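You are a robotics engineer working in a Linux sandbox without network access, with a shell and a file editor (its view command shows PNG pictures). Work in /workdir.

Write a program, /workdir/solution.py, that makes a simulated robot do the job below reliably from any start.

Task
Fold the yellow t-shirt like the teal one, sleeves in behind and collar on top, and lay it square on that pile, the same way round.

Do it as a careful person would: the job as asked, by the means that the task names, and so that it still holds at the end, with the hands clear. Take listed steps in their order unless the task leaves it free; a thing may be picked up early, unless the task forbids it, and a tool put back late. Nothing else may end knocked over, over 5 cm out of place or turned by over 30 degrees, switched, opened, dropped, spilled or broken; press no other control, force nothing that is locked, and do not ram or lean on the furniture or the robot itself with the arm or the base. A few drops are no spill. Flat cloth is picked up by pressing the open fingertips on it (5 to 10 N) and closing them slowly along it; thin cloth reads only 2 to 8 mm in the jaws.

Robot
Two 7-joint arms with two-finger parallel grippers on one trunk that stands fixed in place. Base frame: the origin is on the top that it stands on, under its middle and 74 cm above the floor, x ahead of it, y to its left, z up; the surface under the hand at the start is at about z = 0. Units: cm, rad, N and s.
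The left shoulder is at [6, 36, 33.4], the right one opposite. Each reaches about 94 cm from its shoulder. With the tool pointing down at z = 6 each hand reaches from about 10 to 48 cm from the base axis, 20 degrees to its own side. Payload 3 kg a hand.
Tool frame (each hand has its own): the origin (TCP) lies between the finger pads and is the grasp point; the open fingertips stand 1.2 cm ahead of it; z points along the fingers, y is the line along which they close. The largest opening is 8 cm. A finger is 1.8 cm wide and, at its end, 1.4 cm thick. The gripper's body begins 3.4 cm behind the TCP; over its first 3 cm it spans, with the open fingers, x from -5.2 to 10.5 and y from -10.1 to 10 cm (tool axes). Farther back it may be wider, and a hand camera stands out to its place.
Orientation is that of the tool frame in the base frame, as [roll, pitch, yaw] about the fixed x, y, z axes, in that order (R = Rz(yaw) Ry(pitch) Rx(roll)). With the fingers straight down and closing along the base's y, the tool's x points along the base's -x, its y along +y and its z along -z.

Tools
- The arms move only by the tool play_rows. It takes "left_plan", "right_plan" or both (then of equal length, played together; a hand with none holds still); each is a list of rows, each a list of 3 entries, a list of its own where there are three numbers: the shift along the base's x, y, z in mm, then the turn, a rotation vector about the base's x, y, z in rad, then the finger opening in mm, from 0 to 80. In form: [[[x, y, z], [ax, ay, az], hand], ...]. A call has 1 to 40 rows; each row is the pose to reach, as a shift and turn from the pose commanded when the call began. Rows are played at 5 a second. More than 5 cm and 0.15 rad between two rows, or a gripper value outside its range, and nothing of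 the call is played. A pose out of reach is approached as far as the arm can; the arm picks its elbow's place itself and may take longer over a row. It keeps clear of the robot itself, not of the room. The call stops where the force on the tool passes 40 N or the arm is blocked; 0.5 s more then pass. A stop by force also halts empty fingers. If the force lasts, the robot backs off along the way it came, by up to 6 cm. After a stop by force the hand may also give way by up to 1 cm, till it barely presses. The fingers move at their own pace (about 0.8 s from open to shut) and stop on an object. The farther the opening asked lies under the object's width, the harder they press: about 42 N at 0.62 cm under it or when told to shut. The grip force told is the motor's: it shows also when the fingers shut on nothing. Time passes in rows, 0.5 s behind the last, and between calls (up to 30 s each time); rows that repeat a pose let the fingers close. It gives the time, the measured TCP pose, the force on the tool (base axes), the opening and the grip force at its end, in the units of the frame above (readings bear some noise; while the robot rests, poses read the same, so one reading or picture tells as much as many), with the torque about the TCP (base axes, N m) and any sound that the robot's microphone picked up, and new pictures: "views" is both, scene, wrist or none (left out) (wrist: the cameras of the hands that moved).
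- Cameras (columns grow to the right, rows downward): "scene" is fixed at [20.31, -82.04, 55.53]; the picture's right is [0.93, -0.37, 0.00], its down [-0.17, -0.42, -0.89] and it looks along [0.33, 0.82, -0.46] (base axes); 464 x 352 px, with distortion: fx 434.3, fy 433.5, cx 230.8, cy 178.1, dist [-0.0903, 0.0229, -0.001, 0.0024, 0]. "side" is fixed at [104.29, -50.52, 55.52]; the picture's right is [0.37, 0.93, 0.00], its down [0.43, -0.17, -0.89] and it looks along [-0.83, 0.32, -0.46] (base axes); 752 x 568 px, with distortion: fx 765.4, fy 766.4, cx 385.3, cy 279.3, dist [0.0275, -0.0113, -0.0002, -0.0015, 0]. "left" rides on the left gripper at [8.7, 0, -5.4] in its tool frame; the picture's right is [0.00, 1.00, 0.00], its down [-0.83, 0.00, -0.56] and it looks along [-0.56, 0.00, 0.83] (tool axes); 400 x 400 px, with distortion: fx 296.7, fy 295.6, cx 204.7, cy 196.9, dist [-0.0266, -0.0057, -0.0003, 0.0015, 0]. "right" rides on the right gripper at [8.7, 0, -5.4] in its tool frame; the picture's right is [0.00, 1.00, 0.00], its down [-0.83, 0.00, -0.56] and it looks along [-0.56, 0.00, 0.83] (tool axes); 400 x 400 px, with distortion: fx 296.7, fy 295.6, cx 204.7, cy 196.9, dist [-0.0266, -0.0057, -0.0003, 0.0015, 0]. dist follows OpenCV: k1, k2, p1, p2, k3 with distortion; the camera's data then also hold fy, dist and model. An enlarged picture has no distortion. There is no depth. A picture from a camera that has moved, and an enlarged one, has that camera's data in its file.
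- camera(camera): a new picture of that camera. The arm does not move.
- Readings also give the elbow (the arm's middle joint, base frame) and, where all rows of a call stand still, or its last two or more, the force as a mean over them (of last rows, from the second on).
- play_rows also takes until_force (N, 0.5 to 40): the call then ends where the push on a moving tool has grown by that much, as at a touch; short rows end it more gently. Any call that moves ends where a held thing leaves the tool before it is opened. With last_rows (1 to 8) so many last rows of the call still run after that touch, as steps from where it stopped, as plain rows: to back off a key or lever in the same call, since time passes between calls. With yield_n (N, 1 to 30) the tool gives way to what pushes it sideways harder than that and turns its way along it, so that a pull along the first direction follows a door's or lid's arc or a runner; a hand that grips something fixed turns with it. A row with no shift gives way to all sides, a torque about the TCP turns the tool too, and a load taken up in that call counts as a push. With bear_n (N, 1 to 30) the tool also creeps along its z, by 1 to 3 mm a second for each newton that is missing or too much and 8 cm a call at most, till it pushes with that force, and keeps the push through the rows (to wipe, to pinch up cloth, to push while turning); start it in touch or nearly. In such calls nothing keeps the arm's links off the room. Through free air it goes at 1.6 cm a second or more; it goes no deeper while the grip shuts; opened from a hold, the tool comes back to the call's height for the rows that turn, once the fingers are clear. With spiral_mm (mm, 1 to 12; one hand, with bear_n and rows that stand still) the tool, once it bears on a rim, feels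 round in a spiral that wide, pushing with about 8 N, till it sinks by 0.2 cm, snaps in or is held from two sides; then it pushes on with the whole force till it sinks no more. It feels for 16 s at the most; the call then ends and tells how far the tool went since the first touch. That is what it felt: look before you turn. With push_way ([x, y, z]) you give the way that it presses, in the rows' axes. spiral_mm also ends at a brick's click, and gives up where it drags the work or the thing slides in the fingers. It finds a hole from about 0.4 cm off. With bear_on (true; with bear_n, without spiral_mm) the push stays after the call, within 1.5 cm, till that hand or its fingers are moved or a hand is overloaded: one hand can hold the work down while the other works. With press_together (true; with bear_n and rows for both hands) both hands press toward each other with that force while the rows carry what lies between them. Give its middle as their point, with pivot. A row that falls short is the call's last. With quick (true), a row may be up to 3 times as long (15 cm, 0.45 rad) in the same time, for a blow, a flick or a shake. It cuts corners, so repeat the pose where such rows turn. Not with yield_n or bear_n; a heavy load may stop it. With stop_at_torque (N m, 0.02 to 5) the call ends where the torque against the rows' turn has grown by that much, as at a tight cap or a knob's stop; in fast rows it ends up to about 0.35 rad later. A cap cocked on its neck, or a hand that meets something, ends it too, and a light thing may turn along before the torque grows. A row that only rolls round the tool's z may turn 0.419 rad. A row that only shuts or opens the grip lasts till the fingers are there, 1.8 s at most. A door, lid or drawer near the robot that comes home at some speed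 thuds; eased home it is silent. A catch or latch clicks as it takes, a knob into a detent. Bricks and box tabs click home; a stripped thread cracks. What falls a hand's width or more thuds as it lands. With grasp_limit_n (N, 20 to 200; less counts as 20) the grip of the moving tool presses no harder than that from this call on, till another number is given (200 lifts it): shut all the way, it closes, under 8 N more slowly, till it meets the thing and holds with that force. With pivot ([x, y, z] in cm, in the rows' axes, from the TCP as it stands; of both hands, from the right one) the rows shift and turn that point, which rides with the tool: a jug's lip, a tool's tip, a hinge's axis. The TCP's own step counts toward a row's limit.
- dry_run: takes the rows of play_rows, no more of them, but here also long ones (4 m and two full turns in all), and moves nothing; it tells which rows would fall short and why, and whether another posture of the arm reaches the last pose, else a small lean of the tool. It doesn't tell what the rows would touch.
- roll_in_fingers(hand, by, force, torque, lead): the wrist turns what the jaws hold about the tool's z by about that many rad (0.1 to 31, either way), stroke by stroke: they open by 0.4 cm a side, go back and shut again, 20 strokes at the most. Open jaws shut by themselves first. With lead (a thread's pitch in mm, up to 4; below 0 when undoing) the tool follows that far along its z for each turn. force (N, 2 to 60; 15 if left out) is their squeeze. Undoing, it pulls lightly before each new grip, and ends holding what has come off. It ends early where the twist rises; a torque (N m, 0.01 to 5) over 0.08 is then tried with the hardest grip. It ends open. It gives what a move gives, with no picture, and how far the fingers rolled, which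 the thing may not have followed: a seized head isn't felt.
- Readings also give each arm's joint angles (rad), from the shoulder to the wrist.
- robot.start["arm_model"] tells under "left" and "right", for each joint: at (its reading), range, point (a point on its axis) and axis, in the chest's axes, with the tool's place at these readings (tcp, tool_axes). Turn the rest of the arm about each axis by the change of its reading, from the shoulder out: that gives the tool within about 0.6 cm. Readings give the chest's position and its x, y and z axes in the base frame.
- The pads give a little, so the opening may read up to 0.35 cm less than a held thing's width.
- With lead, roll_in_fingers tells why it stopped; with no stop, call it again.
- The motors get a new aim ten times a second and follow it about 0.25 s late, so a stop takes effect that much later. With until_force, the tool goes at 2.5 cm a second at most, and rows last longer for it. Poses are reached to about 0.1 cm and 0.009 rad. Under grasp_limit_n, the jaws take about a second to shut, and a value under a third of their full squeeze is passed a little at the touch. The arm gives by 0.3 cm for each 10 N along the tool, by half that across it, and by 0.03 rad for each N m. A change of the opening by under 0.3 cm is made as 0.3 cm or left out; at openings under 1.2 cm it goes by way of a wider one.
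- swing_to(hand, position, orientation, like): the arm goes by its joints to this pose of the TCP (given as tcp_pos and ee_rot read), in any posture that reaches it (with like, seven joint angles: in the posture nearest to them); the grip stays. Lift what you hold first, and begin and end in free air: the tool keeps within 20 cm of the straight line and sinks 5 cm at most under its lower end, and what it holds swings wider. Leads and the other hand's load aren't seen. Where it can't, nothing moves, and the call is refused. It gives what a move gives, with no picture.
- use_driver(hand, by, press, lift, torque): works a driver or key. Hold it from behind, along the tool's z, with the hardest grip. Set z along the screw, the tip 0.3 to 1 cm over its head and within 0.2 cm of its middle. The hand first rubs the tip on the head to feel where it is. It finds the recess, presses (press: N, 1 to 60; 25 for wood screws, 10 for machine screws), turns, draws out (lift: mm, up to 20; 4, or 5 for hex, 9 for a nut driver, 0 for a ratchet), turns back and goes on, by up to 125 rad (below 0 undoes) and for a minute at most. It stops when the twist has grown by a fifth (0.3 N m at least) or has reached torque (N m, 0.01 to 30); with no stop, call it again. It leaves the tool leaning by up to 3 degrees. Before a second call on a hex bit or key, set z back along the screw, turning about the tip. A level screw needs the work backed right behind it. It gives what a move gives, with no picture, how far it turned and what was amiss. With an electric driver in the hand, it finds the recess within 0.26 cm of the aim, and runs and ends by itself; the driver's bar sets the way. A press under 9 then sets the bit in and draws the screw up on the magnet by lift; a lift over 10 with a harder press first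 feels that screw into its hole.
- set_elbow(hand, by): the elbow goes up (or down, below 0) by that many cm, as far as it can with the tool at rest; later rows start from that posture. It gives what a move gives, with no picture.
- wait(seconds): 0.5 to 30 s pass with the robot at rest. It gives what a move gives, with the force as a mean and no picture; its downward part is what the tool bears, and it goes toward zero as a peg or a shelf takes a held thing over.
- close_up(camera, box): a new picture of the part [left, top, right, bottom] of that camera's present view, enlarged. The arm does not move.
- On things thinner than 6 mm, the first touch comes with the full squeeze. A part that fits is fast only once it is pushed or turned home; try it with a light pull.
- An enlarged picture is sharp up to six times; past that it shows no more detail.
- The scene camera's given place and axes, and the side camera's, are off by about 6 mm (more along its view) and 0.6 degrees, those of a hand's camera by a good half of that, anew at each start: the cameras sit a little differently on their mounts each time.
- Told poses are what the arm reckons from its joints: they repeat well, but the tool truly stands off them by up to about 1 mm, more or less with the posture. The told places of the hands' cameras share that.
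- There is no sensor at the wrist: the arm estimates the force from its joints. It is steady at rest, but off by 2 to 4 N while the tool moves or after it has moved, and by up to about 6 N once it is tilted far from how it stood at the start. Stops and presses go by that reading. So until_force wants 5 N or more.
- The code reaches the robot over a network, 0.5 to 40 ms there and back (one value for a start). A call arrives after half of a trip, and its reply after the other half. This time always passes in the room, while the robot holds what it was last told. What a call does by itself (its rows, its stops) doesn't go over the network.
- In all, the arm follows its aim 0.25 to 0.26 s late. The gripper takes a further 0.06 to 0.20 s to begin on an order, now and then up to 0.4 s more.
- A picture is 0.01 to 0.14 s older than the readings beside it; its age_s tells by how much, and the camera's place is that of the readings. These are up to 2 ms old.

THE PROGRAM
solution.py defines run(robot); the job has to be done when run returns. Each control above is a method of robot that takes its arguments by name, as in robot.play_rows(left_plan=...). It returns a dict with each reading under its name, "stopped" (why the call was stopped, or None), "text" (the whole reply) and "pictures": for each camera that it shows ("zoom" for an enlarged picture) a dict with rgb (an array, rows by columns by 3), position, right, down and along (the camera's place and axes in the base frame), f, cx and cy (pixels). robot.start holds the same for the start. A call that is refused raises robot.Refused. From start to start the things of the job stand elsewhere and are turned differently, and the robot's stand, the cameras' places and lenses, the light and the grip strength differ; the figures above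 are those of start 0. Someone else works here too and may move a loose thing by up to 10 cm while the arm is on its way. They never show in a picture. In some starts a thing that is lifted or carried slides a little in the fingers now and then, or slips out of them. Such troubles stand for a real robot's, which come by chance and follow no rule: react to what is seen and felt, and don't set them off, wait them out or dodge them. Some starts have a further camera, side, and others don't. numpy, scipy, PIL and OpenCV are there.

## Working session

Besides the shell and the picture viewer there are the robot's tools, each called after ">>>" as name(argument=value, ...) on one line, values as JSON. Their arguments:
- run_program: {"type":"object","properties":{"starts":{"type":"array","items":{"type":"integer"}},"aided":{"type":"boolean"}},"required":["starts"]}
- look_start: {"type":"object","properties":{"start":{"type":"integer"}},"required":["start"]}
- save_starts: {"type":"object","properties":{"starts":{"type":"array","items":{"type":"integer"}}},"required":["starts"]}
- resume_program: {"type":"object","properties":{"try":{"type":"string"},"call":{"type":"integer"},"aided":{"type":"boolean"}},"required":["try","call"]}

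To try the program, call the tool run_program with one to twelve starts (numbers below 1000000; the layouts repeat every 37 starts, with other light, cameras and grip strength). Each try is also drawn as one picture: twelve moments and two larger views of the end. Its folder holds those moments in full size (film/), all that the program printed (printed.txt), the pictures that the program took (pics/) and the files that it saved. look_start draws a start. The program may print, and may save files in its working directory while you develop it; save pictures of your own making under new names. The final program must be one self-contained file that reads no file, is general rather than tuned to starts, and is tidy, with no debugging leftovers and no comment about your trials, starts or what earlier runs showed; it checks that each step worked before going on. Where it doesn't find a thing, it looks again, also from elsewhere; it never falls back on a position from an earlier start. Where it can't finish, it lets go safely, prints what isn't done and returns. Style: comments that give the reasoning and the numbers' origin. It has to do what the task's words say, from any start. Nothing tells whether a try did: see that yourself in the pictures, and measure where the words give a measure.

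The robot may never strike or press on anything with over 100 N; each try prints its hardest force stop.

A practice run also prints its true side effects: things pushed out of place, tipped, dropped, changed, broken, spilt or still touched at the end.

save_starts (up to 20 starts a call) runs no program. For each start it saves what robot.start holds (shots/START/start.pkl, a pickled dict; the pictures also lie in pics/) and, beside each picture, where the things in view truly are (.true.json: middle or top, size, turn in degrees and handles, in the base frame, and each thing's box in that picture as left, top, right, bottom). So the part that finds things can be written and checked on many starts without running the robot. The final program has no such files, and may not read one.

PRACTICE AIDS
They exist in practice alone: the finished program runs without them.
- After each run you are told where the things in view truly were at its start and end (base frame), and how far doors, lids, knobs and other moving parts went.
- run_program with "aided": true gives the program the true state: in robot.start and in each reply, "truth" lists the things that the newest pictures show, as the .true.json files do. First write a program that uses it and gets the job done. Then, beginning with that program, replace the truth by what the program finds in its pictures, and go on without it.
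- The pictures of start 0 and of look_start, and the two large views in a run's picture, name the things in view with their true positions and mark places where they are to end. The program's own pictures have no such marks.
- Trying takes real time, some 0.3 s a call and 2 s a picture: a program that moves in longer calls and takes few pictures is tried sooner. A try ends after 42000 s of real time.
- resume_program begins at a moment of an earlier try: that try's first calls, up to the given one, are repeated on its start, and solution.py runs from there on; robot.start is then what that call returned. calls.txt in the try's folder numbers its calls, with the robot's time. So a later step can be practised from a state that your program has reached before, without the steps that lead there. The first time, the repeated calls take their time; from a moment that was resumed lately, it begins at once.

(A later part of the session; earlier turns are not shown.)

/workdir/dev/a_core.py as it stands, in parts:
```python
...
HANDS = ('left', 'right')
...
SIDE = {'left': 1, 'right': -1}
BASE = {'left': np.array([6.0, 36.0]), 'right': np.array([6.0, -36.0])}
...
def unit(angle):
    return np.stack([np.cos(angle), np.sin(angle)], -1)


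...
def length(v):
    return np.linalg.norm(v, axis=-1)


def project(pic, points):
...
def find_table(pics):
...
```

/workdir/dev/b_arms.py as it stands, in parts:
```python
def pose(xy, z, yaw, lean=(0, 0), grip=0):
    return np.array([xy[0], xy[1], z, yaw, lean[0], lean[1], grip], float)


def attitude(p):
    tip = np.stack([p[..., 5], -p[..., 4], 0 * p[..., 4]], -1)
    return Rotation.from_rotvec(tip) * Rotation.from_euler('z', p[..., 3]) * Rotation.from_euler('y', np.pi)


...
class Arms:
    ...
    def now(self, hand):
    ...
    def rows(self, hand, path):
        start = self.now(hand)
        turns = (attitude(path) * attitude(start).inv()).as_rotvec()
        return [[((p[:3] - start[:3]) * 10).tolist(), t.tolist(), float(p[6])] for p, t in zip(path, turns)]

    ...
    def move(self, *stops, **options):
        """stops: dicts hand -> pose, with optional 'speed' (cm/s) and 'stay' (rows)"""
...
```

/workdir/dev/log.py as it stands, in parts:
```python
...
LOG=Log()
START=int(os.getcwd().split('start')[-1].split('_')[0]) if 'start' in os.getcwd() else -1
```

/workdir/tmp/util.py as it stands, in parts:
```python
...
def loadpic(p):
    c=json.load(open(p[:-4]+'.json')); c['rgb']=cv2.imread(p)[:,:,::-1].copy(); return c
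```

```bash
cd /workdir && cat dev/a_core.py dev/log.py dev/b_arms.py dev/x2.py
```

```text
import cv2
import numpy as np
from scipy import ndimage, optimize
from scipy.spatial.transform import Rotation

HANDS = ('left', 'right')
OTHER = {'left': 'right', 'right': 'left'}
SIDE = {'left': 1, 'right': -1}
BASE = {'left': np.array([6.0, 36.0]), 'right': np.array([6.0, -36.0])}
CAMERA_AT = np.array([8.7, 0.0, -5.4])
CAMERA_SLANT = 0.594


def unit(angle):
    return np.stack([np.cos(angle), np.sin(angle)], -1)


def bearing(v):
    return np.arctan2(v[..., 1], v[..., 0])


def wrap(angle):
    return (angle + np.pi) % (2 * np.pi) - np.pi


def length(v):
    return np.linalg.norm(v, axis=-1)


def project(pic, points):
    d = points - np.asarray(pic['position'])
    depth = d @ np.asarray(pic['along'])
    ahead = depth > 1
    depth = np.where(ahead, depth, 1)
    x, y = d @ np.asarray(pic['right']) / depth, d @ np.asarray(pic['down']) / depth
    r2 = x * x + y * y
    k1, k2, p1, p2, k3 = pic.get('dist', np.zeros(5))
    radial = 1 + r2 * (k1 + r2 * (k2 + r2 * k3))
    u = pic['f'] * (x * radial + 2 * p1 * x * y + p2 * (r2 + 2 * x * x)) + pic['cx']
    v = pic.get('fy', pic['f']) * (y * radial + p1 * (r2 + 2 * y * y) + 2 * p2 * x * y) + pic['cy']
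    good = ahead & (r2 < 1.5)
    return np.where(good, u, -99).astype(np.float32), np.where(good, v, -99).astype(np.float32)


def hsv(rgb):
    return cv2.split(cv2.cvtColor(cv2.GaussianBlur(rgb, (0, 0), 0.8).astype(np.float32) / 255, cv2.COLOR_RGB2HSV))


def is_yellow(rgb):
    h, s, v = hsv(rgb)
    return (h > 33) & (h < 66) & (s > 0.48) & (v > 0.08)


def is_teal(rgb):
    h, s, v = hsv(rgb)
    return (h > 164) & (h < 200) & (s > 0.33) & (v > 0.12)


def is_table(rgb):
    h, s, v = hsv(rgb)
    return (h > 62) & (h < 152) & (s > 0.1) & (s < 0.5) & (v > 0.1)


class Grid:
    def __init__(self, centre, half, step):
        self.step = step
        self.origin = np.asarray(centre[:2], float) - half
        self.n = int(2 * half / step)
        self.xy = self.origin + step * np.moveaxis(np.indices((self.n, self.n)), 0, -1)

    def sample(self, pic, image, z, outside=0):
        u, v = project(pic, np.dstack([self.xy, np.full((self.n, self.n), z)]))
        return cv2.remap(image.astype(np.float32), u, v, cv2.INTER_LINEAR, borderValue=outside)

    def read(self, field, xy):
        index = np.moveaxis((xy - self.origin) / self.step, -1, 0)
        return ndimage.map_coordinates(field, index.reshape(2, -1), order=1, mode='nearest').reshape(xy.shape[:-1])


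def largest(mask):
    labels, count = ndimage.label(mask)
    if not count:
        return mask
    return labels == 1 + np.argmax(np.bincount(labels.ravel())[1:])


def find_table(pics):
    grid = Grid((25, 0), 95, 1.0)
    score = np.zeros((grid.n, grid.n))
    for pic in pics:
        rgb = pic['rgb']
        top = is_table(rgb) | is_yellow(rgb) | is_teal(rgb)
        h, s, v = hsv(rgb)
        vote = np.where(top, 1.0, np.where((s > 0.1) & (h < 45), -1.0, -0.3))
        score += grid.sample(pic, vote, 0.0)
    score = np.clip(score, -1, 1)
    seen = score != 0
    xy, score = grid.xy[seen], score[seen]
    best = (-np.inf,)
    for angle in np.radians(np.arange(0, 90)):
        ways = unit(angle + np.arange(4) * np.pi / 2)
        along = np.rint(xy @ ways.T).astype(int)
        edges = np.full(4, 30)
        for k in list(range(4)) * 3:
            inside = (np.delete(along, k, 1) <= np.delete(edges, k)).all(1)
            gain = np.cumsum(np.bincount(along[inside, k].clip(0), score[inside]))
            edges[k] = np.argmax(gain)
        if gain.max() > best[0]:
            best = (gain.max(), ways, edges.astype(float))
    return best[1], best[2]


import os, time, json
class Log:
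    def __init__(s): s.f=open('log.txt','a'); s.t0=time.time(); s.n=0
    def __call__(s,*a): print(*a,file=s.f,flush=True)
    def call(s,arms,paths,opt):
        l=arms.reading; s.n+=1
        o=[f"m{s.n} t={l['time_s']:.1f} real={time.time()-s.t0:.0f} rows={len(next(iter(paths.values())))}"]
        for h,p in paths.items():
            e=length(arms.now(h)[:3]-p[-1][:3])
            o.append(f"{h[0]}:{np.round(arms.now(h)[:6],1).tolist()} F{l[h+'_force']} w{l[h+'_width']}"+(f' ERR{e:.1f}' if e>0.4 else ''))
        s(*o,opt or '', l['stopped'] or '')
        for line in l['text'].split('\n'):
            if not any(line.startswith(k) for k in ('time_s','left_','right_','chest','left joints','right joints','stopped')): s('     |',line[:300])
    def truth(s,rep,tag=''):
        for t in rep.get('truth',[]):
            if 'yellow' in t['name']: s(tag,'TRUTH',t['own_corners'],'neck',t['neck'],'open',t['lies_open'],'top',t['top_z']); return t
LOG=Log()
START=int(os.getcwd().split('start')[-1].split('_')[0]) if 'start' in os.getcwd() else -1


def pose(xy, z, yaw, lean=(0, 0), grip=0):
    return np.array([xy[0], xy[1], z, yaw, lean[0], lean[1], grip], float)


def attitude(p):
    tip = np.stack([p[..., 5], -p[..., 4], 0 * p[..., 4]], -1)
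    return Rotation.from_rotvec(tip) * Rotation.from_euler('z', p[..., 3]) * Rotation.from_euler('y', np.pi)


def camera_pose(at, target, grip=80, yaw=None):
    d = np.asarray(target, float) - at
    yaw = bearing(d) if yaw is None else yaw
    p = pose(at, at[2], yaw, d[:2] / (length(d[:2]) + 1e-9) * np.arctan2(length(d[:2]), -d[2]) - CAMERA_SLANT * unit(yaw), grip)
    p[:3] -= attitude(p).apply(CAMERA_AT)
    return p


class Arms:
    def __init__(self, robot):
        self.robot = robot
        self.reading = robot.start
        self.grip = {h: 80.0 if robot.start[h + '_width'] > 4 else 0.0 for h in HANDS}

    def width(self, hand):
        return self.reading[hand + '_width']

    def now(self, hand):
        place = np.array(self.reading[hand + '_tcp_pos'])
        turn = Rotation.from_euler('xyz', self.reading[hand + '_ee_rot'])
        z = turn.apply([0, 0, 1])
        lean = z[:2] / (length(z[:2]) + 1e-9) * np.arctan2(length(z[:2]), -z[2])
        x = (Rotation.from_rotvec([-lean[1], lean[0], 0]) * turn).apply([-1, 0, 0])
        middle = bearing(place[:2] - BASE[hand]) - SIDE[hand] * 0.785
        return pose(place, place[2], middle + wrap(bearing(x) - middle), lean, self.grip[hand])

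    def rows(self, hand, path):
        start = self.now(hand)
        turns = (attitude(path) * attitude(start).inv()).as_rotvec()
        return [[((p[:3] - start[:3]) * 10).tolist(), t.tolist(), float(p[6])] for p, t in zip(path, turns)]

    def play(self, paths, **options):
        count = len(next(iter(paths.values())))
        for i in range(0, count, 40):
            plans = {h + '_plan': self.rows(h, np.array(p[i:i + 40])) for h, p in paths.items()}
            self.reading = self.robot.play_rows(**plans, **options)
            for h, p in paths.items():
                self.grip[h] = p[i:i + 40][-1][6]
            LOG.call(self, paths, options)
            if self.reading['stopped']:
                return False
        return all(length(self.now(h)[:3] - p[-1][:3]) < 1.0 for h, p in paths.items())

    def move(self, *stops, **options):
        """stops: dicts hand -> pose, with optional 'speed' (cm/s) and 'stay' (rows)"""
        at = {h: self.now(h) for h in HANDS if any(h in s for s in stops)}
        paths = {h: [] for h in at}
        for stop in stops:
            goal = {h: np.array(stop.get(h, at[h]), float) for h in at}
            step = stop.get('speed', 23) / 5
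            count = max(max(length(goal[h][:3] - at[h][:3]) / step, (abs(goal[h][3] - at[h][3]) * 0.3 + length(goal[h][4:6] - at[h][4:6]) * 0.3
                            + 0.7 * length(goal[h][3:6] - at[h][3:6])) / 0.14) for h in at)
            count = max(1, int(np.ceil(count)))
            for h in at:
                for t in [*np.arange(1, count + 1) / count, *[1] * stop.get('stay', 0)]:
                    paths[h].append(np.append((at[h] + t * (goal[h] - at[h]))[:6], goal[h][6]))
            at = goal
        return self.play(paths, **options)

    def picture(self, camera, box=None):
        if box is None:
            return self.robot.camera(camera=camera)['pictures'][camera]
        return self.robot.close_up(camera=camera, box=[int(b) for b in box])['pictures']['zoom']

def fit_yaw(h,xy,yaw,period=2*np.pi):
    mid=bearing(np.asarray(xy[:2])-BASE[h])-SIDE[h]*0.785
    return mid+(yaw-mid+period/2)%period-period/2
def withz(p,z,grip=None):
    p=p.copy(); p[2]=z
    if grip is not None: p[6]=grip
    return p
def pinch(A,g,force=7):
    A.move({h:withz(p,5) for h,p in g.items()},dict({h:withz(p,1.7) for h,p in g.items()},speed=8))
    A.play({h:[withz(p,1.7)]*3+[withz(p,1.7,0)]*4 for h,p in g.items()},bear_n=force)
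def run(robot):
    k=[0,3,4,7,9,11,12,14,15,17,18,19].index(START)
    A=Arms(robot); y=LOG.truth(robot.start)
    A.move(dict(left=camera_pose(np.array([33,24,72]),[40,24,0]),right=camera_pose(np.array([33,-24,72]),[40,-24,0])),views='wrist')
    ways,edges=find_table(list(A.reading['pictures'].values())); cmax=edges[np.argmax(ways@[1,1])]; LOG('cmax',cmax)
    a_,c_=unit(-np.pi/4),unit(np.pi/4)
    T=lambda a,c:a*a_+c*c_
    tip=np.array(y['own_corners'][2][:2]); d=np.array(y['centre'][:2])-tip; d/=length(d)
    g=pose(tip+d*1.0,12,fit_yaw('right',tip,bearing(d)),grip=35)
    H=np.array([44,-12])
    look=camera_pose(np.array([25,20,52]),[*H,38])
    A.move(dict(right=g,left=look))
    pinch(A,dict(right=g))
    up=pose(H,68,0.3)
    A.move(dict(right=withz(g,20,0)),dict(right=up))
    for j in range(3):
        if j: up[3]+=0.8; A.move(dict(right=up))
        r=robot.close_up(camera='left',box=[70,90,330,350]); y=LOG.truth(r) or LOG.truth(robot.camera(camera='left'))
    s2=np.array(y['own_corners'][3]); h2=np.array(y['own_corners'][0])
    if k%2==0:
        # in the air
        want=2.0; turn=wrap(want-bearing(s2-h2)); up[3]=fit_yaw('right',H,up[3]+turn); up[3]=np.clip(up[3],-1.2,3.9)
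        A.move(dict(right=up,stay=2)); y=LOG.truth(robot.camera(camera='left')); s2=np.array(y['own_corners'][3])
        app=want-np.pi+0.1; dd=unit(app)
        q=pose(s2[:2]+dd*0.7,s2[2]+1.5,app,dd*0.95,60); pre=q.copy(); pre[:2]-=dd*8; pre[2]+=3
        A.move(dict(left=pre),views='wrist'); A.move(dict(left=q,speed=12),dict(left=withz(q,q[2],0),stay=2),views='wrist'); LOG.truth(A.reading)
    else:
        # legs on the table, side by side
        want=np.pi/4 if k%4==1 else np.pi*0.75
        turn=wrap(want-bearing(s2-h2)); up[3]=np.clip(fit_yaw('right',H,up[3]+turn),-1.2,3.9)
        p0=pose(T(22,cmax-20),49,up[3]); p1=pose(T(56,cmax-20),24,up[3])
        A.move(dict(right=p0,left=camera_pose(np.array([28,26,50]),[*T(28,cmax-20),0])),dict(right=p1,speed=18,stay=1),views='wrist'); y=LOG.truth(A.reading)
        tip=np.array(y['own_corners'][3][:2]); q=pose(tip+a_*1.2,10,fit_yaw('left',tip,-np.pi/4),grip=35)
        A.move(dict(left=q)); pinch(A,dict(left=q)); A.move(dict(left=withz(q,12,0)))
    W=[40,42,38][k//4]/2
    if (k//2)%2==0:
        # over the edge
        m=43
        P=lambda c,z:dict(left=pose(T(m-W,c),z,-np.pi/4-0.0),right=pose(T(m+W,c),z,3*np.pi/4,(0.15,0)))
        A.move(P(cmax-8,46),views='both'); LOG.truth(A.reading)
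        A.move(P(cmax+5,44),P(cmax+5,10),dict(P(cmax-39,5),speed=20),dict(P(cmax-41,2.2),speed=10),views='both'); LOG.truth(A.reading)
    else:
        m=cmax-21
        P=lambda a,z:dict(left=pose(T(a,m+W),z,-3*np.pi/4),right=pose(T(a,m-W),z,np.pi/4))
        A.move(P(30,46),views='both'); LOG.truth(A.reading)
        A.move(P(20,41),dict(P(50,7),speed=20),dict(P(56,2.2),speed=10),views='both'); LOG.truth(A.reading)
    n={h:A.now(h) for h in HANDS}
    A.move(dict({h:withz(p,p[2],40) for h,p in n.items()},stay=1),{h:withz(p,16,40) for h,p in n.items()})
    c=T(43,cmax-21)
    A.move(dict(left=camera_pose(np.array([*c,62])+[-6,16,0],[*c,0],yaw=-0.5),right=pose([42,-55],40,0,grip=80)),views='both'); LOG.truth(A.reading)
    robot.close_up(camera='left',box=[50,50,350,350])
```

```bash
cd /workdir && ls runs/008_start0 runs/008_start0/pics runs/008_start0/film && cat tmp/mont.py tmp/util.py tmp/t5.py && cat shots/0/pics/*side.true.json | head -80
```

```text
runs/008_start0:
calls.txt
film
film.png
log.txt
pics
printed.txt
solution.py

runs/008_start0/film:
00_0s.png
01_8s.png
02_8s.png
03_17s.png
04_23s.png
05_30s.png
06_30s.png
07_37s.png
08_43s.png
09_49s.png
10_49s.png
11_49s.png

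runs/008_start0/pics:
000_left.json
000_left.png
000_right.json
000_right.png
000_scene.json
000_scene.png
000_side.json
000_side.png
001_left.json
001_left.png
001_right.json
001_right.png
008_zoom.json
008_zoom.png
011_zoom.json
011_zoom.png
013_zoom.json
013_zoom.png
015_left.json
015_left.png
016_left.json
016_left.png
018_left.json
018_left.png
019_left.json
019_left.png
019_right.json
019_right.png
019_scene.json
019_scene.png
020_left.json
020_left.png
020_right.json
020_right.png
020_scene.json
020_scene.png
022_left.json
022_left.png
022_right.json
022_right.png
022_scene.json
022_scene.png
023_zoom.json
023_zoom.png
import sys,cv2,numpy as np
def mont(files,out,cols=4,h=400):
    ims=[]
    for f in files:
        im=cv2.imread(f)
        if im is None: continue
        s=h/im.shape[0]; im=cv2.resize(im,(int(im.shape[1]*s),h),interpolation=cv2.INTER_AREA if s<1 else cv2.INTER_CUBIC)
        p=f.split('/'); lab=(p[1].split('_',1)[-1].replace('start','s')+' ' if len(p)>2 else '')+p[-1][:-4]
        cv2.putText(im,lab,(4,14),0,0.45,(0,0,0),3); cv2.putText(im,lab,(4,14),0,0.45,(255,255,255),1); ims.append(im)
    rows=[np.hstack(ims[i:i+cols]) for i in range(0,len(ims),cols)]
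    W=max(r.shape[1] for r in rows)
    cv2.imwrite(out,np.vstack([np.pad(r,((0,0),(0,W-r.shape[1]),(0,0))) for r in rows]))
if __name__=='__main__': mont(sys.argv[3:],'/workdir/tmp/a.png',int(sys.argv[1]),int(sys.argv[2]))
import pickle, json, numpy as np, cv2
def project(cam,P):
    P=np.asarray(P,float)
    d=P-np.asarray(cam['position'])
    z=d@np.asarray(cam['along']); x=d@np.asarray(cam['right'])/z; y=d@np.asarray(cam['down'])/z
    k=cam.get('dist')
    r2=x*x+y*y
    if k is not None:
        s=1+k[0]*r2+k[1]*r2*r2+k[4]*r2**3
        x,y=x*s+2*k[2]*x*y+k[3]*(r2+2*x*x), y*s+k[2]*(r2+2*y*y)+2*k[3]*x*y
    u=cam['f']*x+cam['cx']; v=cam.get('fy',cam['f'])*y+cam['cy']
    bad=(z<=1)|(r2>1.5)
    return np.where(bad,-1e4,u),np.where(bad,-1e4,v)
def top(cam,x0=-60,x1=100,y0=-90,y1=90,res=0.25,z=0):
    xs=np.arange(x1,x0,-res); ys=np.arange(y1,y0,-res)
    X,Y=np.meshgrid(xs,ys,indexing='ij')
    u,v=project(cam,np.stack([X,Y,np.full_like(X,z)],-1))
    return cv2.remap(cam['rgb'],u.astype(np.float32),v.astype(np.float32),cv2.INTER_LINEAR)
def loadpic(p):
    c=json.load(open(p[:-4]+'.json')); c['rgb']=cv2.imread(p)[:,:,::-1].copy(); return c
import sys; sys.path.insert(0,'../dev')
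from a_core import *
import util,glob
def rect(pic,c,ang,half=30,res=0.08,z=0.3):
    n=int(2*half/res); g=(np.arange(n)*res-half)
    e=unit(ang); f=unit(ang-np.pi/2)
    P=np.array(c)+(-g)[:,None,None]*e+g[None,:,None]*f
    u,v=project(pic,np.dstack([P,np.full((n,n),z)]))
    im=cv2.remap(pic['rgb'],u,v,cv2.INTER_CUBIC)
    for k in range(-half,half,5):
        p=int((k+half)/res); cv2.line(im,(p,0),(p,n),(255,255,255) if k else (255,0,0),1); cv2.line(im,(0,p),(n,p),(255,255,255) if k else (255,0,0),1)
    return im
if __name__=='__main__':
    o=[]
    for s,c,a in ((0,(40,-22),np.radians(221.5)),(17,(34,-22),np.radians(234.7))):
        o.append(rect(util.loadpic(sorted(glob.glob(f'../runs/008_start{s}/pics/*_zoom.png'))[-1]),c,a))
    cv2.imwrite('a.png',np.hstack(o)[:,:,::-1])
{"time_s": 0.0, "things": [{"name": "yellow t-shirt", "centre": [46.7, -24.5, 2.8], "corners": [[51.3, -34.8, 1.1], [59.2, -22.5, 0.7], [41.9, -15.8, 3.8], [34.9, -22.6, 1.3]], "top_z": 7.3, "own_corners": [[40.4, -26.3, 0.2], [47.5, -32.2, 0.2], [51.5, -32.9, 0.1], [38.7, -19.8, 0.1]], "lies_open": 0.21, "neck": [56.3, -21.0, 0.2], "box": [325, 392, 513, 554]}, {"name": "folded teal t-shirt", "centre": [27.4, -47.6, 3.1], "size": [18.9, 22.9, 2.1], "yaw": -47.0, "tilt": 0, "foot_top_z": [2.1, 4.2], "box": [40, 340, 274, 479]}, {"name": "folded white t-shirt", "centre": [27.2, -47.6, 1.0], "size": [18.9, 22.9, 2.1], "yaw": -50.0, "tilt": 0, "foot_top_z": [-0.2, 2.2], "box": [45, 390, 274, 490]}]}
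```

View /workdir/start0/pics/000_side.png

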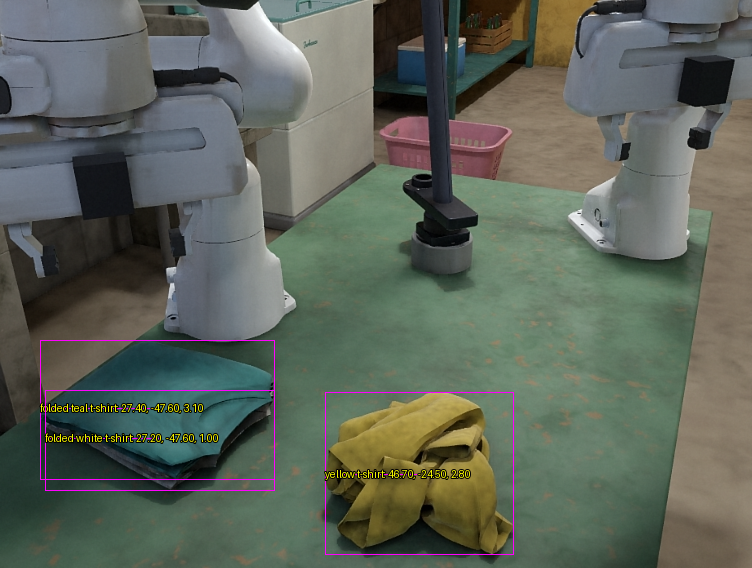

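```bash
cd /workdir && python3 tmp/mont.py 4 380 $(for s in 0 3 4 7 9 11 12 14 15 17 18 19; do ls runs/008_start$s/pics/*_zoom.png | tail -1; done)
```

```text
(no output)
```

View /workdir/tmp/a.png

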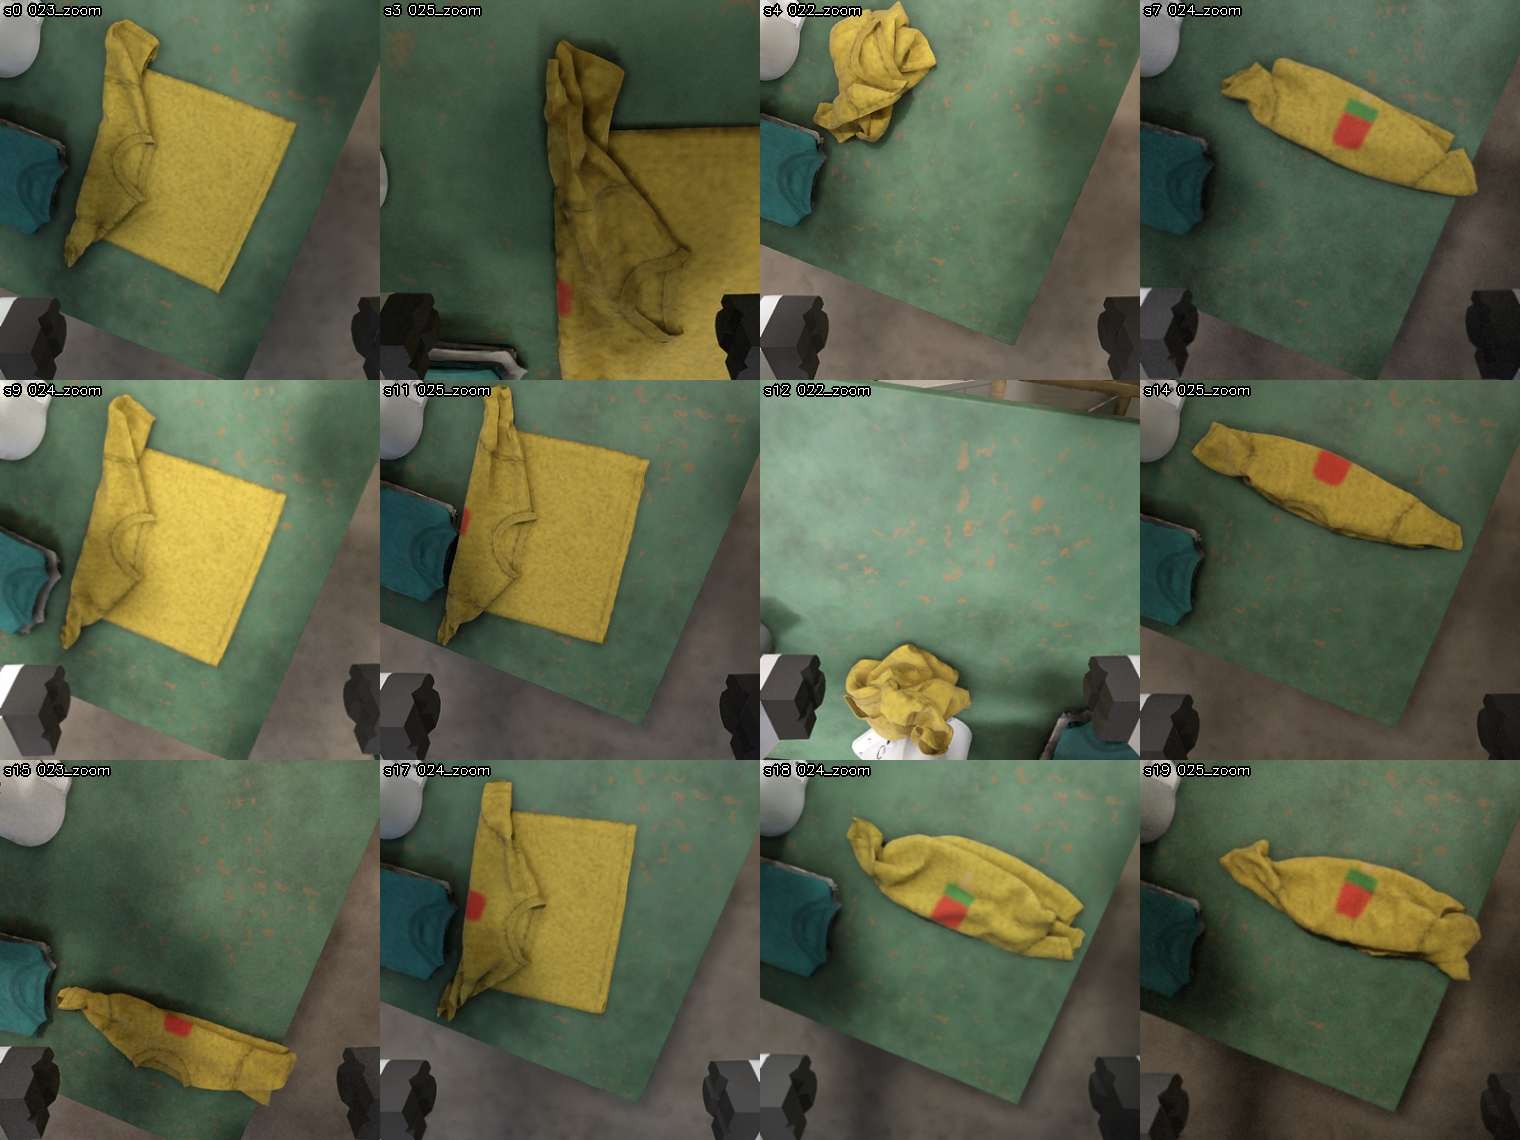

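```bash
cd /workdir/tmp && cat > t6.py <<'EOF'
import sys; sys.path.insert(0,'../dev')
from a_core import *
import util,glob,json
from t5 import rect
o=[]
for s in (2,8,1):
    pics=[util.loadpic(f'../runs/006_start{s}/pics/001_{h}.png') for h in HANDS]
    allp=pics+[util.loadpic(f) for f in glob.glob(f'../runs/006_start{s}/pics/000_s*.png')]
    w,e=find_table(allp); print(s,np.round(w,2).tolist(),e)
    def R(p):
        half=60;res=0.2;n=int(2*half/res); g=(np.arange(n)*res-half)
        P=np.array([15,0])+(-g)[:,None,None]*unit(0.)+g[None,:,None]*unit(-np.pi/2)
        u,v=project(p,np.dstack([P,np.zeros((n,n))])); return cv2.remap(p['rgb'],u,v,cv2.INTER_LINEAR)
    a,b=R(pics[0]),R(pics[1]); im=np.where((np.arange(600)[None,:,None]<300),a,b)
    sc=R(util.loadpic(f'../runs/006_start{s}/pics/000_scene.png')); im=np.where(im.sum(2,keepdims=True)==0,sc,im).astype(np.uint8).copy()
    px=lambda p:(int(300-p[1]*5),int(300-(p[0]-15)*5))
    for k in range(-40,80,10): cv2.line(im,px((k,-60)),px((k,60)),(255,255,255),1)
    for k in range(-60,60,10): cv2.line(im,px((-45,k)),px((75,k)),(255,255,255),1)
    for h in HANDS: cv2.circle(im,px(BASE[h]),40,(255,0,0),1); cv2.circle(im,px(BASE[h]),110,(255,0,0),1)
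    cv2.circle(im,px((0,0)),28,(255,0,0),1)
    for ww,ee in zip(w,e):
        t=np.array([-ww[1],ww[0]]); cv2.line(im,px(ww*ee+t*100),px(ww*ee-t*100),(0,0,255),1)
    o.append(im)
cv2.imwrite('a.png',np.hstack(o)[:,:,::-1])
EOF
python3 t6.py
```

```text
2 [[0.72, 0.69], [-0.69, 0.72], [-0.72, -0.69], [0.69, -0.72]] [58. 29. 63. 39.]
8 [[0.71, 0.71], [-0.71, 0.71], [-0.71, -0.71], [0.71, -0.71]] [68. 30. 52. 39.]
1 [[0.69, 0.72], [-0.72, 0.69], [-0.69, -0.72], [0.72, -0.69]] [68. 28. 21. 40.]
```

View /workdir/tmp/a.png

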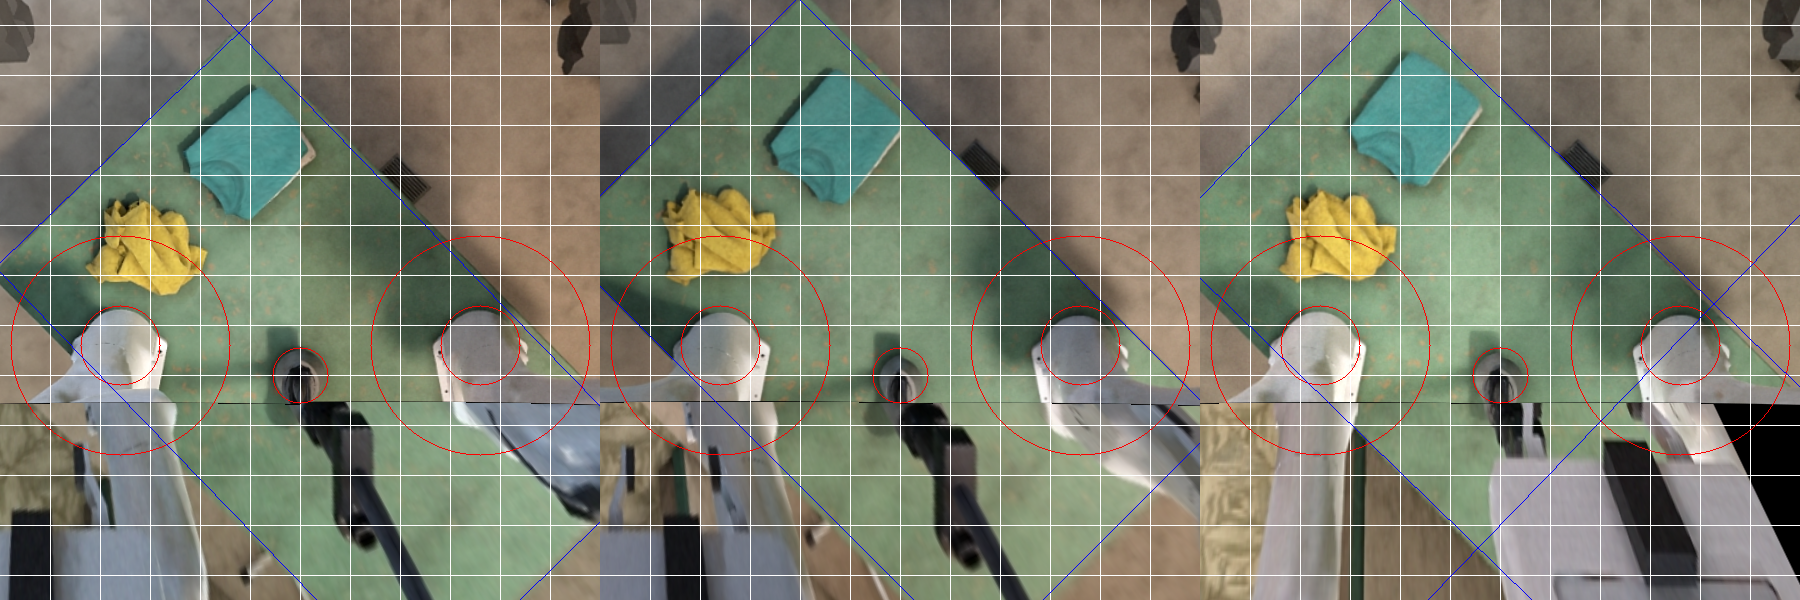

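```bash
cd /workdir/tmp
sed -i 's/for s in (2,8,1):/for s in map(int,sys.argv[1:]):/' t6.py && python3 t6.py 21 3 6; python3 - <<'EOF'
import json,glob,pickle
for s in (21,):
    for f in glob.glob(f'../shots/{s}/pics/*.true.json'):
        print(f,[(t['name'],t['centre'],t.get('yaw')) for t in json.load(open(f))['things']])
d=pickle.load(open('../shots/21/start.pkl','rb'))
for j in d['arm_model']['left']['joints'] if 'joints' in d['arm_model']['left'] else [d['arm_model']['left']]: print(j)
EOF
cat ../runs/008_start3/log.txt | cut -c1-220; grep -h -m3 -i "short" ../runs/00[67]*/*.txt | cut -c1-400 | head -8
```

```text
21 [[1.0, 0.0], [0.0, 1.0], [-1.0, 0.0], [-0.0, -1.0]] [65. 43.  1. 75.]
3 [[0.71, 0.71], [-0.71, 0.71], [-0.71, -0.71], [0.71, -0.71]] [40. 42. 30. 78.]
6 [[0.69, 0.72], [-0.72, 0.69], [-0.69, -0.72], [0.72, -0.69]] [82. 34. 32. 35.]
../shots/21/pics/000_side.true.json [('yellow t-shirt', [21.5, 14.1, 2.8], None), ('folded teal t-shirt', [48.4, 26.8, 3.1], 94.0), ('folded white t-shirt', [48.4, 26.2, 1.0], 92.0)]
../shots/21/pics/000_scene.true.json [('yellow t-shirt', [21.5, 14.1, 2.8], None), ('folded teal t-shirt', [48.4, 26.8, 3.1], 94.0), ('folded white t-shirt', [48.4, 26.2, 1.0], 92.0)]
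../shots/21/pics/000_right.true.json [('yellow t-shirt', [21.5, 14.1, 2.8], None), ('folded teal t-shirt', [48.4, 26.8, 3.1], 94.0), ('folded white t-shirt', [48.4, 26.2, 1.0], 92.0)]
../shots/21/pics/000_left.true.json [('yellow t-shirt', [21.5, 14.1, 2.8], None), ('folded teal t-shirt', [48.4, 26.8, 3.1], 94.0), ('folded white t-shirt', [48.4, 26.2, 1.0], 92.0)]
{'at': [0.07121, -0.94754, -0.48625, 2.85902, -0.41923, 1.20096, -0.06894], 'range': [[-2.86234, 2.86234], [-1.72788, 1.72788], [-2.86234, 2.86234], [0.10472, 3.03687], [-2.86234, 2.86234], [-0.57596, 3.12414], [-3.64774, 2.07694]], 'point': [[6.0, 36.0, 0.0], [6.0, 36.0, 0.0], [-19.59, 37.83, 18.45], [-15.07, 41.37, 24.37], [23.14, 47.37, 17.56], [23.14, 47.37, 17.56], [31.93, 47.98, 6.87]], 'axis': [[0.0, 0.0, -1.0], [0.0712, 0.9975, 0.0], [0.81, -0.0578, -0.5836], [-0.2091, 0.9013, -0.3794], [-0.9306, -0.0642, 0.3604], [-0.0687, 0.9976, 0.0002], [-0.0012, -0.0003, 1.0]], 'slides': [False, False, False, False, False, False, False], 'tcp': [31.94, 47.98, -3.13], 'tool_axes': [[-1.0, 0.0002, -0.0012], [0.0002, 1.0, 0.0003], [0.0012, 0.0003, -1.0]]}
 TRUTH [[44.3, -31.7, 0.2], [52.9, -34.9, 0.2], [57.0, -34.2, 0.1], [40.4, -26.2, 0.1]] neck [57.4, -21.3, 0.2] open 0.21 top 7.3
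m1 t=2.7 real=9 rows=10 l:[38.0, 24.0, 63.1, 0.0, -0.5, -0.0] F[1.0, -1.0, -1.4] w8.0 r:[38.0, -24.0, 63.1, 0.0, -0.5, -0.0] F[-2.4, -0.8, 1.2] w8.0 {'views': 'wrist'} 
cmax 40.0
m2 t=8.3 real=25 rows=19 l:[30.3, 11.2, 52.6, -1.0, 0.3, -0.5] F[1.9, 1.1, 1.6] w8.0 r:[56.3, -33.5, 12.0, 2.4, -0.0, -0.0] F[-0.8, 0.0, 0.3] w3.55  
m3 t=10.5 real=132 rows=5 r:[56.2, -33.5, 1.7, 2.4, 0.0, 0.0] F[-1.4, -0.4, 1.2] w3.46  
m4 t=17.2 real=395 rows=7 r:[56.4, -33.5, 1.5, 2.4, 0.0, 0.0] F[-0.3, -0.6, 7.1] w0.56 {'bear_n': 7} 
m5 t=21.9 real=557 rows=21 r:[43.8, -12.1, 67.7, 0.3, 0.0, 0.0] F[-1.1, -0.7, -1.0] w0.3  
 TRUTH [[43.8, -9.5, 19.3], [42.3, -15.3, 35.9], [42.9, -12.4, 65.7], [43.7, -16.2, 21.4]] neck [41.5, -9.7, 44.2] open 0.1 top 68.0
m6 t=23.6 real=610 rows=6 r:[44.0, -12.0, 68.0, 1.1, -0.0, 0.0] F[-0.1, -1.1, -0.8] w0.3  
 TRUTH [[43.4, -10.2, 19.5], [46.1, -15.4, 36.2], [43.7, -12.8, 66.1], [48.2, -14.9, 21.8]] neck [40.8, -11.8, 44.3] open 0.09 top 68.4
m7 t=25.4 real=661 rows=6 r:[44.0, -12.0, 68.0, 1.9, -0.0, -0.0] F[-2.1, -1.7, -0.5] w0.3  
 TRUTH [[42.1, -11.0, 19.3], [47.3, -13.7, 36.0], [44.3, -12.8, 66.0], [48.6, -12.0, 21.6]] neck [40.8, -14.1, 44.2] open 0.09 top 68.3
m8 t=29.9 real=816 rows=20 l:[29.6, 17.5, 44.4, -1.4, 0.0, 0.0] F[0.4, -0.3, -0.8] w8.0 r:[53.7, -25.5, 24.0, 2.8, 0.0, 0.0] F[-1.2, -1.1, -0.8] w0.3 {'views': 'wrist'} 
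 TRUTH [[29.5, -2.4, 0.2], [42.5, -8.9, 0.6], [54.4, -25.7, 22.0], [34.9, 2.6, 0.1]] neck [43.5, -19.9, 1.9] open 0.29 top 24.3
m9 t=32.2 real=887 rows=9 l:[35.7, 1.8, 10.0, -0.8, -0.0, 0.0] F[0.2, 0.8, -1.3] w3.55  
m10 t=34.4 real=958 rows=5 l:[35.8, 1.7, 1.7, -0.8, 0.0, 0.0] F[-0.4, -0.4, 2.0] w3.49  
m11 t=41.1 real=1178 rows=7 l:[35.7, 1.7, 1.6, -0.8, 0.0, -0.0] F[0.4, -1.4, 6.1] w0.48 {'bear_n': 7} 
m12 t=42.2 real=1204 rows=3 l:[35.7, 1.8, 11.8, -0.8, 0.0, 0.0] F[0.5, 0.6, -1.0] w0.47  
m13 t=44.3 real=1243 rows=8 l:[38.9, 6.4, 46.0, -0.8, -0.0, 0.0] F[-0.8, -0.3, -1.7] w0.47 r:[67.2, -21.9, 46.0, 2.4, 0.1, 0.0] F[-1.4, -0.2, -1.1] w0.3 {'views': 'both'} 
 TRUTH [[40.5, 4.5, 14.8], [54.1, -18.1, 16.0], [68.1, -22.3, 44.1], [37.7, 7.6, 45.1]] neck [51.8, -8.0, 32.0] open 0.22 top 46.7
m14 t=50.4 real=1349 rows=25 l:[15.6, -17.1, 2.2, -0.8, -0.0, -0.0] F[-0.1, -0.7, 0.7] w0.47 r:[43.9, -45.3, 2.4, 2.3, 0.2, -0.0] F[0.1, 1.3, 1.5] w0.3 {'views': 'both'} 
 TRUTH [[37.6, 2.3, 0.2], [61.5, -20.0, 1.0], [44.8, -45.7, 0.5], [14.4, -15.9, 1.3]] neck [38.1, -22.8, 0.6] open 0.68 top 3.7
m15 t=52.9 real=1391 rows=5 l:[15.6, -17.0, 16.0, -0.8, -0.0, -0.0] F[0.3, -0.2, 1.9] w3.97 r:[43.8, -45.3, 15.8, 2.3, 0.2, -0.0] F[-0.2, 0.4, -0.2] w4.0  
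m16 t=53.9 real=1395 rows=18 l:[17.8, -16.0, 19.2, -0.8, -0.0, -0.0] F[0.9, -1.1, -0.9] w7.97 ERR44.0 r:[43.6, -46.4, 18.5, 2.1, 0.1, 0.0] F[-0.1, -0.9, -0.6] w8.0 ERR23.2 {'views': 'both'} 
     | left hand out of reach, approached as far as the arm can: row 2 (row 2: the arm would meet the other arm; short by 1.3 cm and 0.017 rad)
 TRUTH [[37.6, 2.3, 0.2], [61.5, -20.0, 1.1], [47.1, -45.4, 0.1], [14.5, -15.0, 0.7]] neck [38.1, -22.7, 0.6] open 0.69 top 3.8
far tilt=0 z=1.5 d=85 :: right hand would fall short: row 1 (row 1: the arm is stretched; short by 5.4 cm and 0.035 rad; no clear posture reaches the last pose from here)
far tilt=0 z=1.5 d=90 :: right hand would fall short: row 1 (row 1: the arm is stretched; short by 10.5 cm and 0.052 rad; no clear posture reaches the last pose from here)
far tilt=0 z=30 d=80 :: right hand would fall short: row 1 (row 1: the arm is stretched; short by 1.5 cm and 0.0 rad; no clear posture reaches the last pose from here; it does with the tool turned by [0.471, -0.244, 0.0] rad about the base axes)
near tilt=0 rel=0 d=21 :: right hand would fall short: row 1 (row 1: the arm would meet the robot's body; short by 0.7 cm and 0.017 rad; no clear posture reaches the last pose from here; it does with the tool turned by [-0.244, 0.07, 0.0] rad about the base axes)
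near tilt=0 rel=0 d=18 :: right hand would fall short: row 1 (row 1: joint 4 at its end (1 is at the shoulder); short by 12.5 cm and 0.209 rad; no clear posture reaches the last pose from here; it does with the tool turned by [-0.506, 0.14, 0.0] rad about the base axes)
near tilt=0 rel=0 d=15 :: right hand would fall short: row 1 (row 1: joint 4 at its end (1 is at the shoulder); short by 16.5 cm and 0.244 rad; no clear posture reaches the last pose from here)
post yaw=0 x=13 y=0 :: left hand would fall short: row 3 (row 3: the arm would meet the robot's body; short by 2.6 cm and 0.0 rad; no clear posture reaches the last pose from here; it does with the tool turned by [-0.192, 0.192, 0.0] rad about the base axes)
post yaw=0 x=10 y=0 :: left hand would fall short: row 2, 3 (row 2: the arm would meet the robot's body; short by 1.8 cm and 0.0 rad; no clear posture reaches the last pose from here; it does with the tool turned by [-0.367, 0.367, 0.0] rad about the base axes)
```

View /workdir/tmp/a.png

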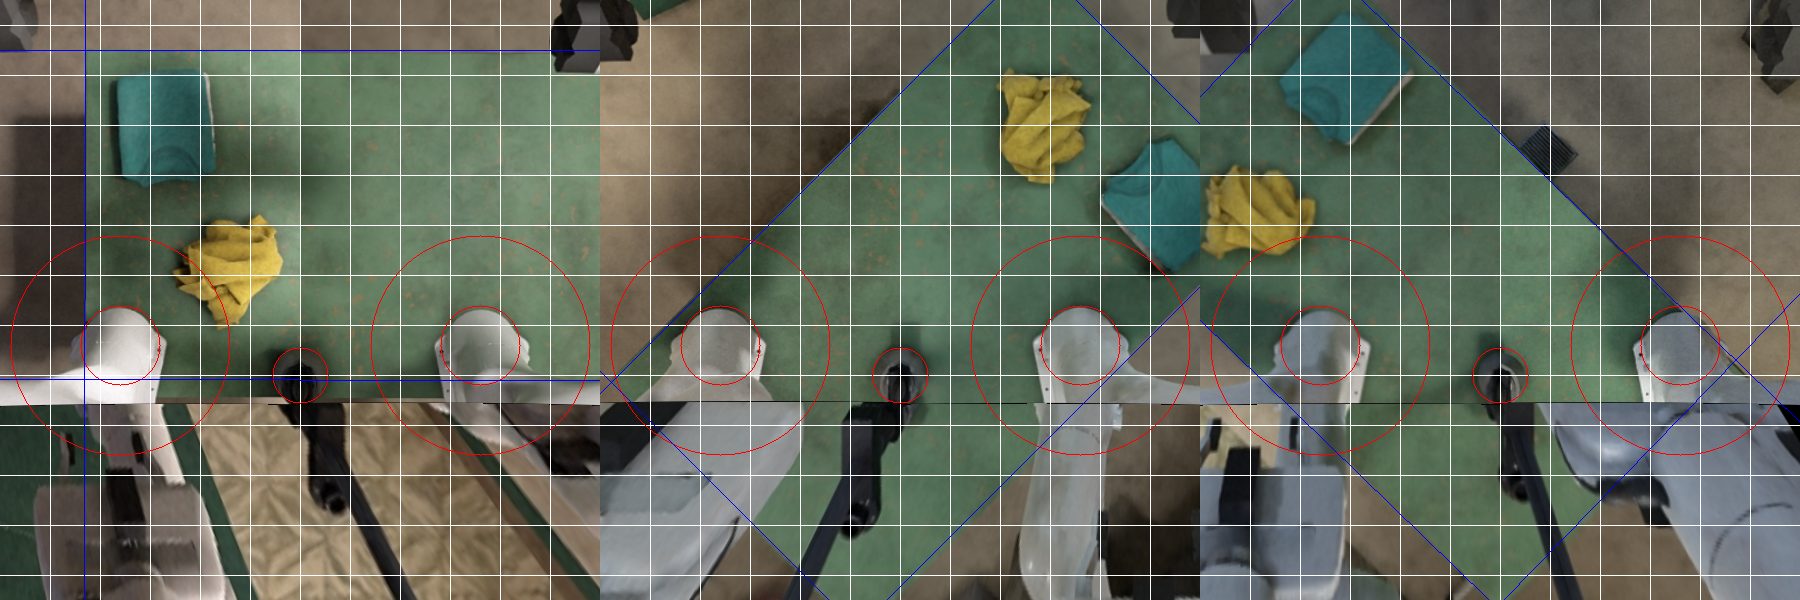

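```bash
cd /workdir
cat > dev/c_plan.py <<'EOF'


RADII = np.array([8, 8, 7.5, 6.5, 6.5, 6.5, 6, 6, 5.5, 5.5, 5.5, 5, 3.5, 3.5, 3.5, 3, 2.5])


def direction(v):
    return v / (length(v)[..., None] + 1e-9)


def links(hand, p):
    x, y, z = np.moveaxis(attitude(p.reshape(-1, 7)).as_matrix().reshape(*p.shape[:-1], 3, 3), -1, 0)
    tcp, shoulder = p[..., :3], np.append(BASE[hand], 33.4)
    flange = tcp - 20.7 * z
    out = direction((flange - shoulder) * [1, 1, 0])
    wrist = flange - 8.8 * direction(out - z * (out * z).sum(-1, keepdims=True))
    span, way = length(wrist - shoulder)[..., None], direction(wrist - shoulder)
    along = (32.66 ** 2 - 39.28 ** 2 + span ** 2) / (2 * span)
    up = [0, 0, 1] * (way * out).sum(-1, keepdims=True) - out * way[..., 2:]
    elbow = shoulder + along * way + np.sqrt((32.66 ** 2 - along ** 2).clip(0)) * direction(up)
    spheres = ([shoulder * [1, 1, t] + 0 * tcp for t in (0.25, 0.6, 1)]
               + [shoulder + t * (elbow - shoulder) for t in (0.33, 0.67, 1)]
               + [elbow + t * (wrist - elbow) for t in (0.25, 0.5, 0.75, 1)]
               + [flange, flange + 8 * z] + [tcp - 7 * z + t * y for t in (-7, 0, 7)] + [tcp - 6 * z + 8 * x, tcp - z])
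    return np.stack(spheres, -2), span[..., 0]
EOF
cat > dev/x3.py <<'EOF'


def run(robot):
    import pickle
    A=Arms(robot); rng=np.random.default_rng(START)
    home=dict(left=pose((38,18),35,-np.pi/2),right=pose((38,-18),35,np.pi/2))
    A.move({h:np.append(A.now(h)[:6],80)+[0,0,10,0,0,0,0] for h in HANDS},home)
    out=[]
    while len(out)<150:
        m=np.array([rng.uniform(10,60),rng.uniform(-35,35)]); ang=rng.uniform(-1.5,1.5); sep=rng.choice([13,15,17,33,40,46]); z=rng.choice([1.5,1.5,10,25,45])
        d={h:rng.choice([0,0,0,0.5,-0.5,1,-1,1.57,-1.57]) for h in HANDS}; tl={h:rng.choice([0,0,0.25,-0.3,-0.55]) for h in HANDS}
        paths={h:[] for h in HANDS}
        for t in np.linspace(0,1,9)[1:]:
            mm=np.array([38,0])*(1-t)+m*t
            for h in HANDS:
                yaw=ang*t-SIDE[h]*np.pi/2+d[h]*t
                paths[h].append(pose(mm+SIDE[h]*unit(ang*t+np.pi/2)*(18*(1-t)+sep/2*t),35*(1-t)+z*t,yaw,unit(yaw)*tl[h]*min(1,1.5*t),30))
        S={h:links(h,np.array(paths[h])) for h in HANDS}
        gap=(length(S['left'][0][:,:,None]-S['right'][0][:,None])-RADII[:,None]-RADII).min()
        post=min((length(S[h][0][...,:2])-RADII).min()-4 for h in HANDS)
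        reach=min(min((S[h][1]-20).min(),(72-S[h][1]).min()) for h in HANDS)
        g=min(gap,post,reach)
        if g<-4 or (g>4 and rng.random()>0.1): continue
        r=robot.dry_run(**{h+'_plan':A.rows(h,np.array(paths[h])) for h in HANDS})
        out.append((paths,r['text']))
        if len(out)<3: LOG(r.keys(),r['text'])
    pickle.dump(out,open('dry.pkl','wb'))
EOF
cat dev/a_core.py dev/log.py dev/b_arms.py dev/c_plan.py dev/x3.py > solution.py; python3 -c "import solution"; rm -f log.txt
```

```text
(no output)
```

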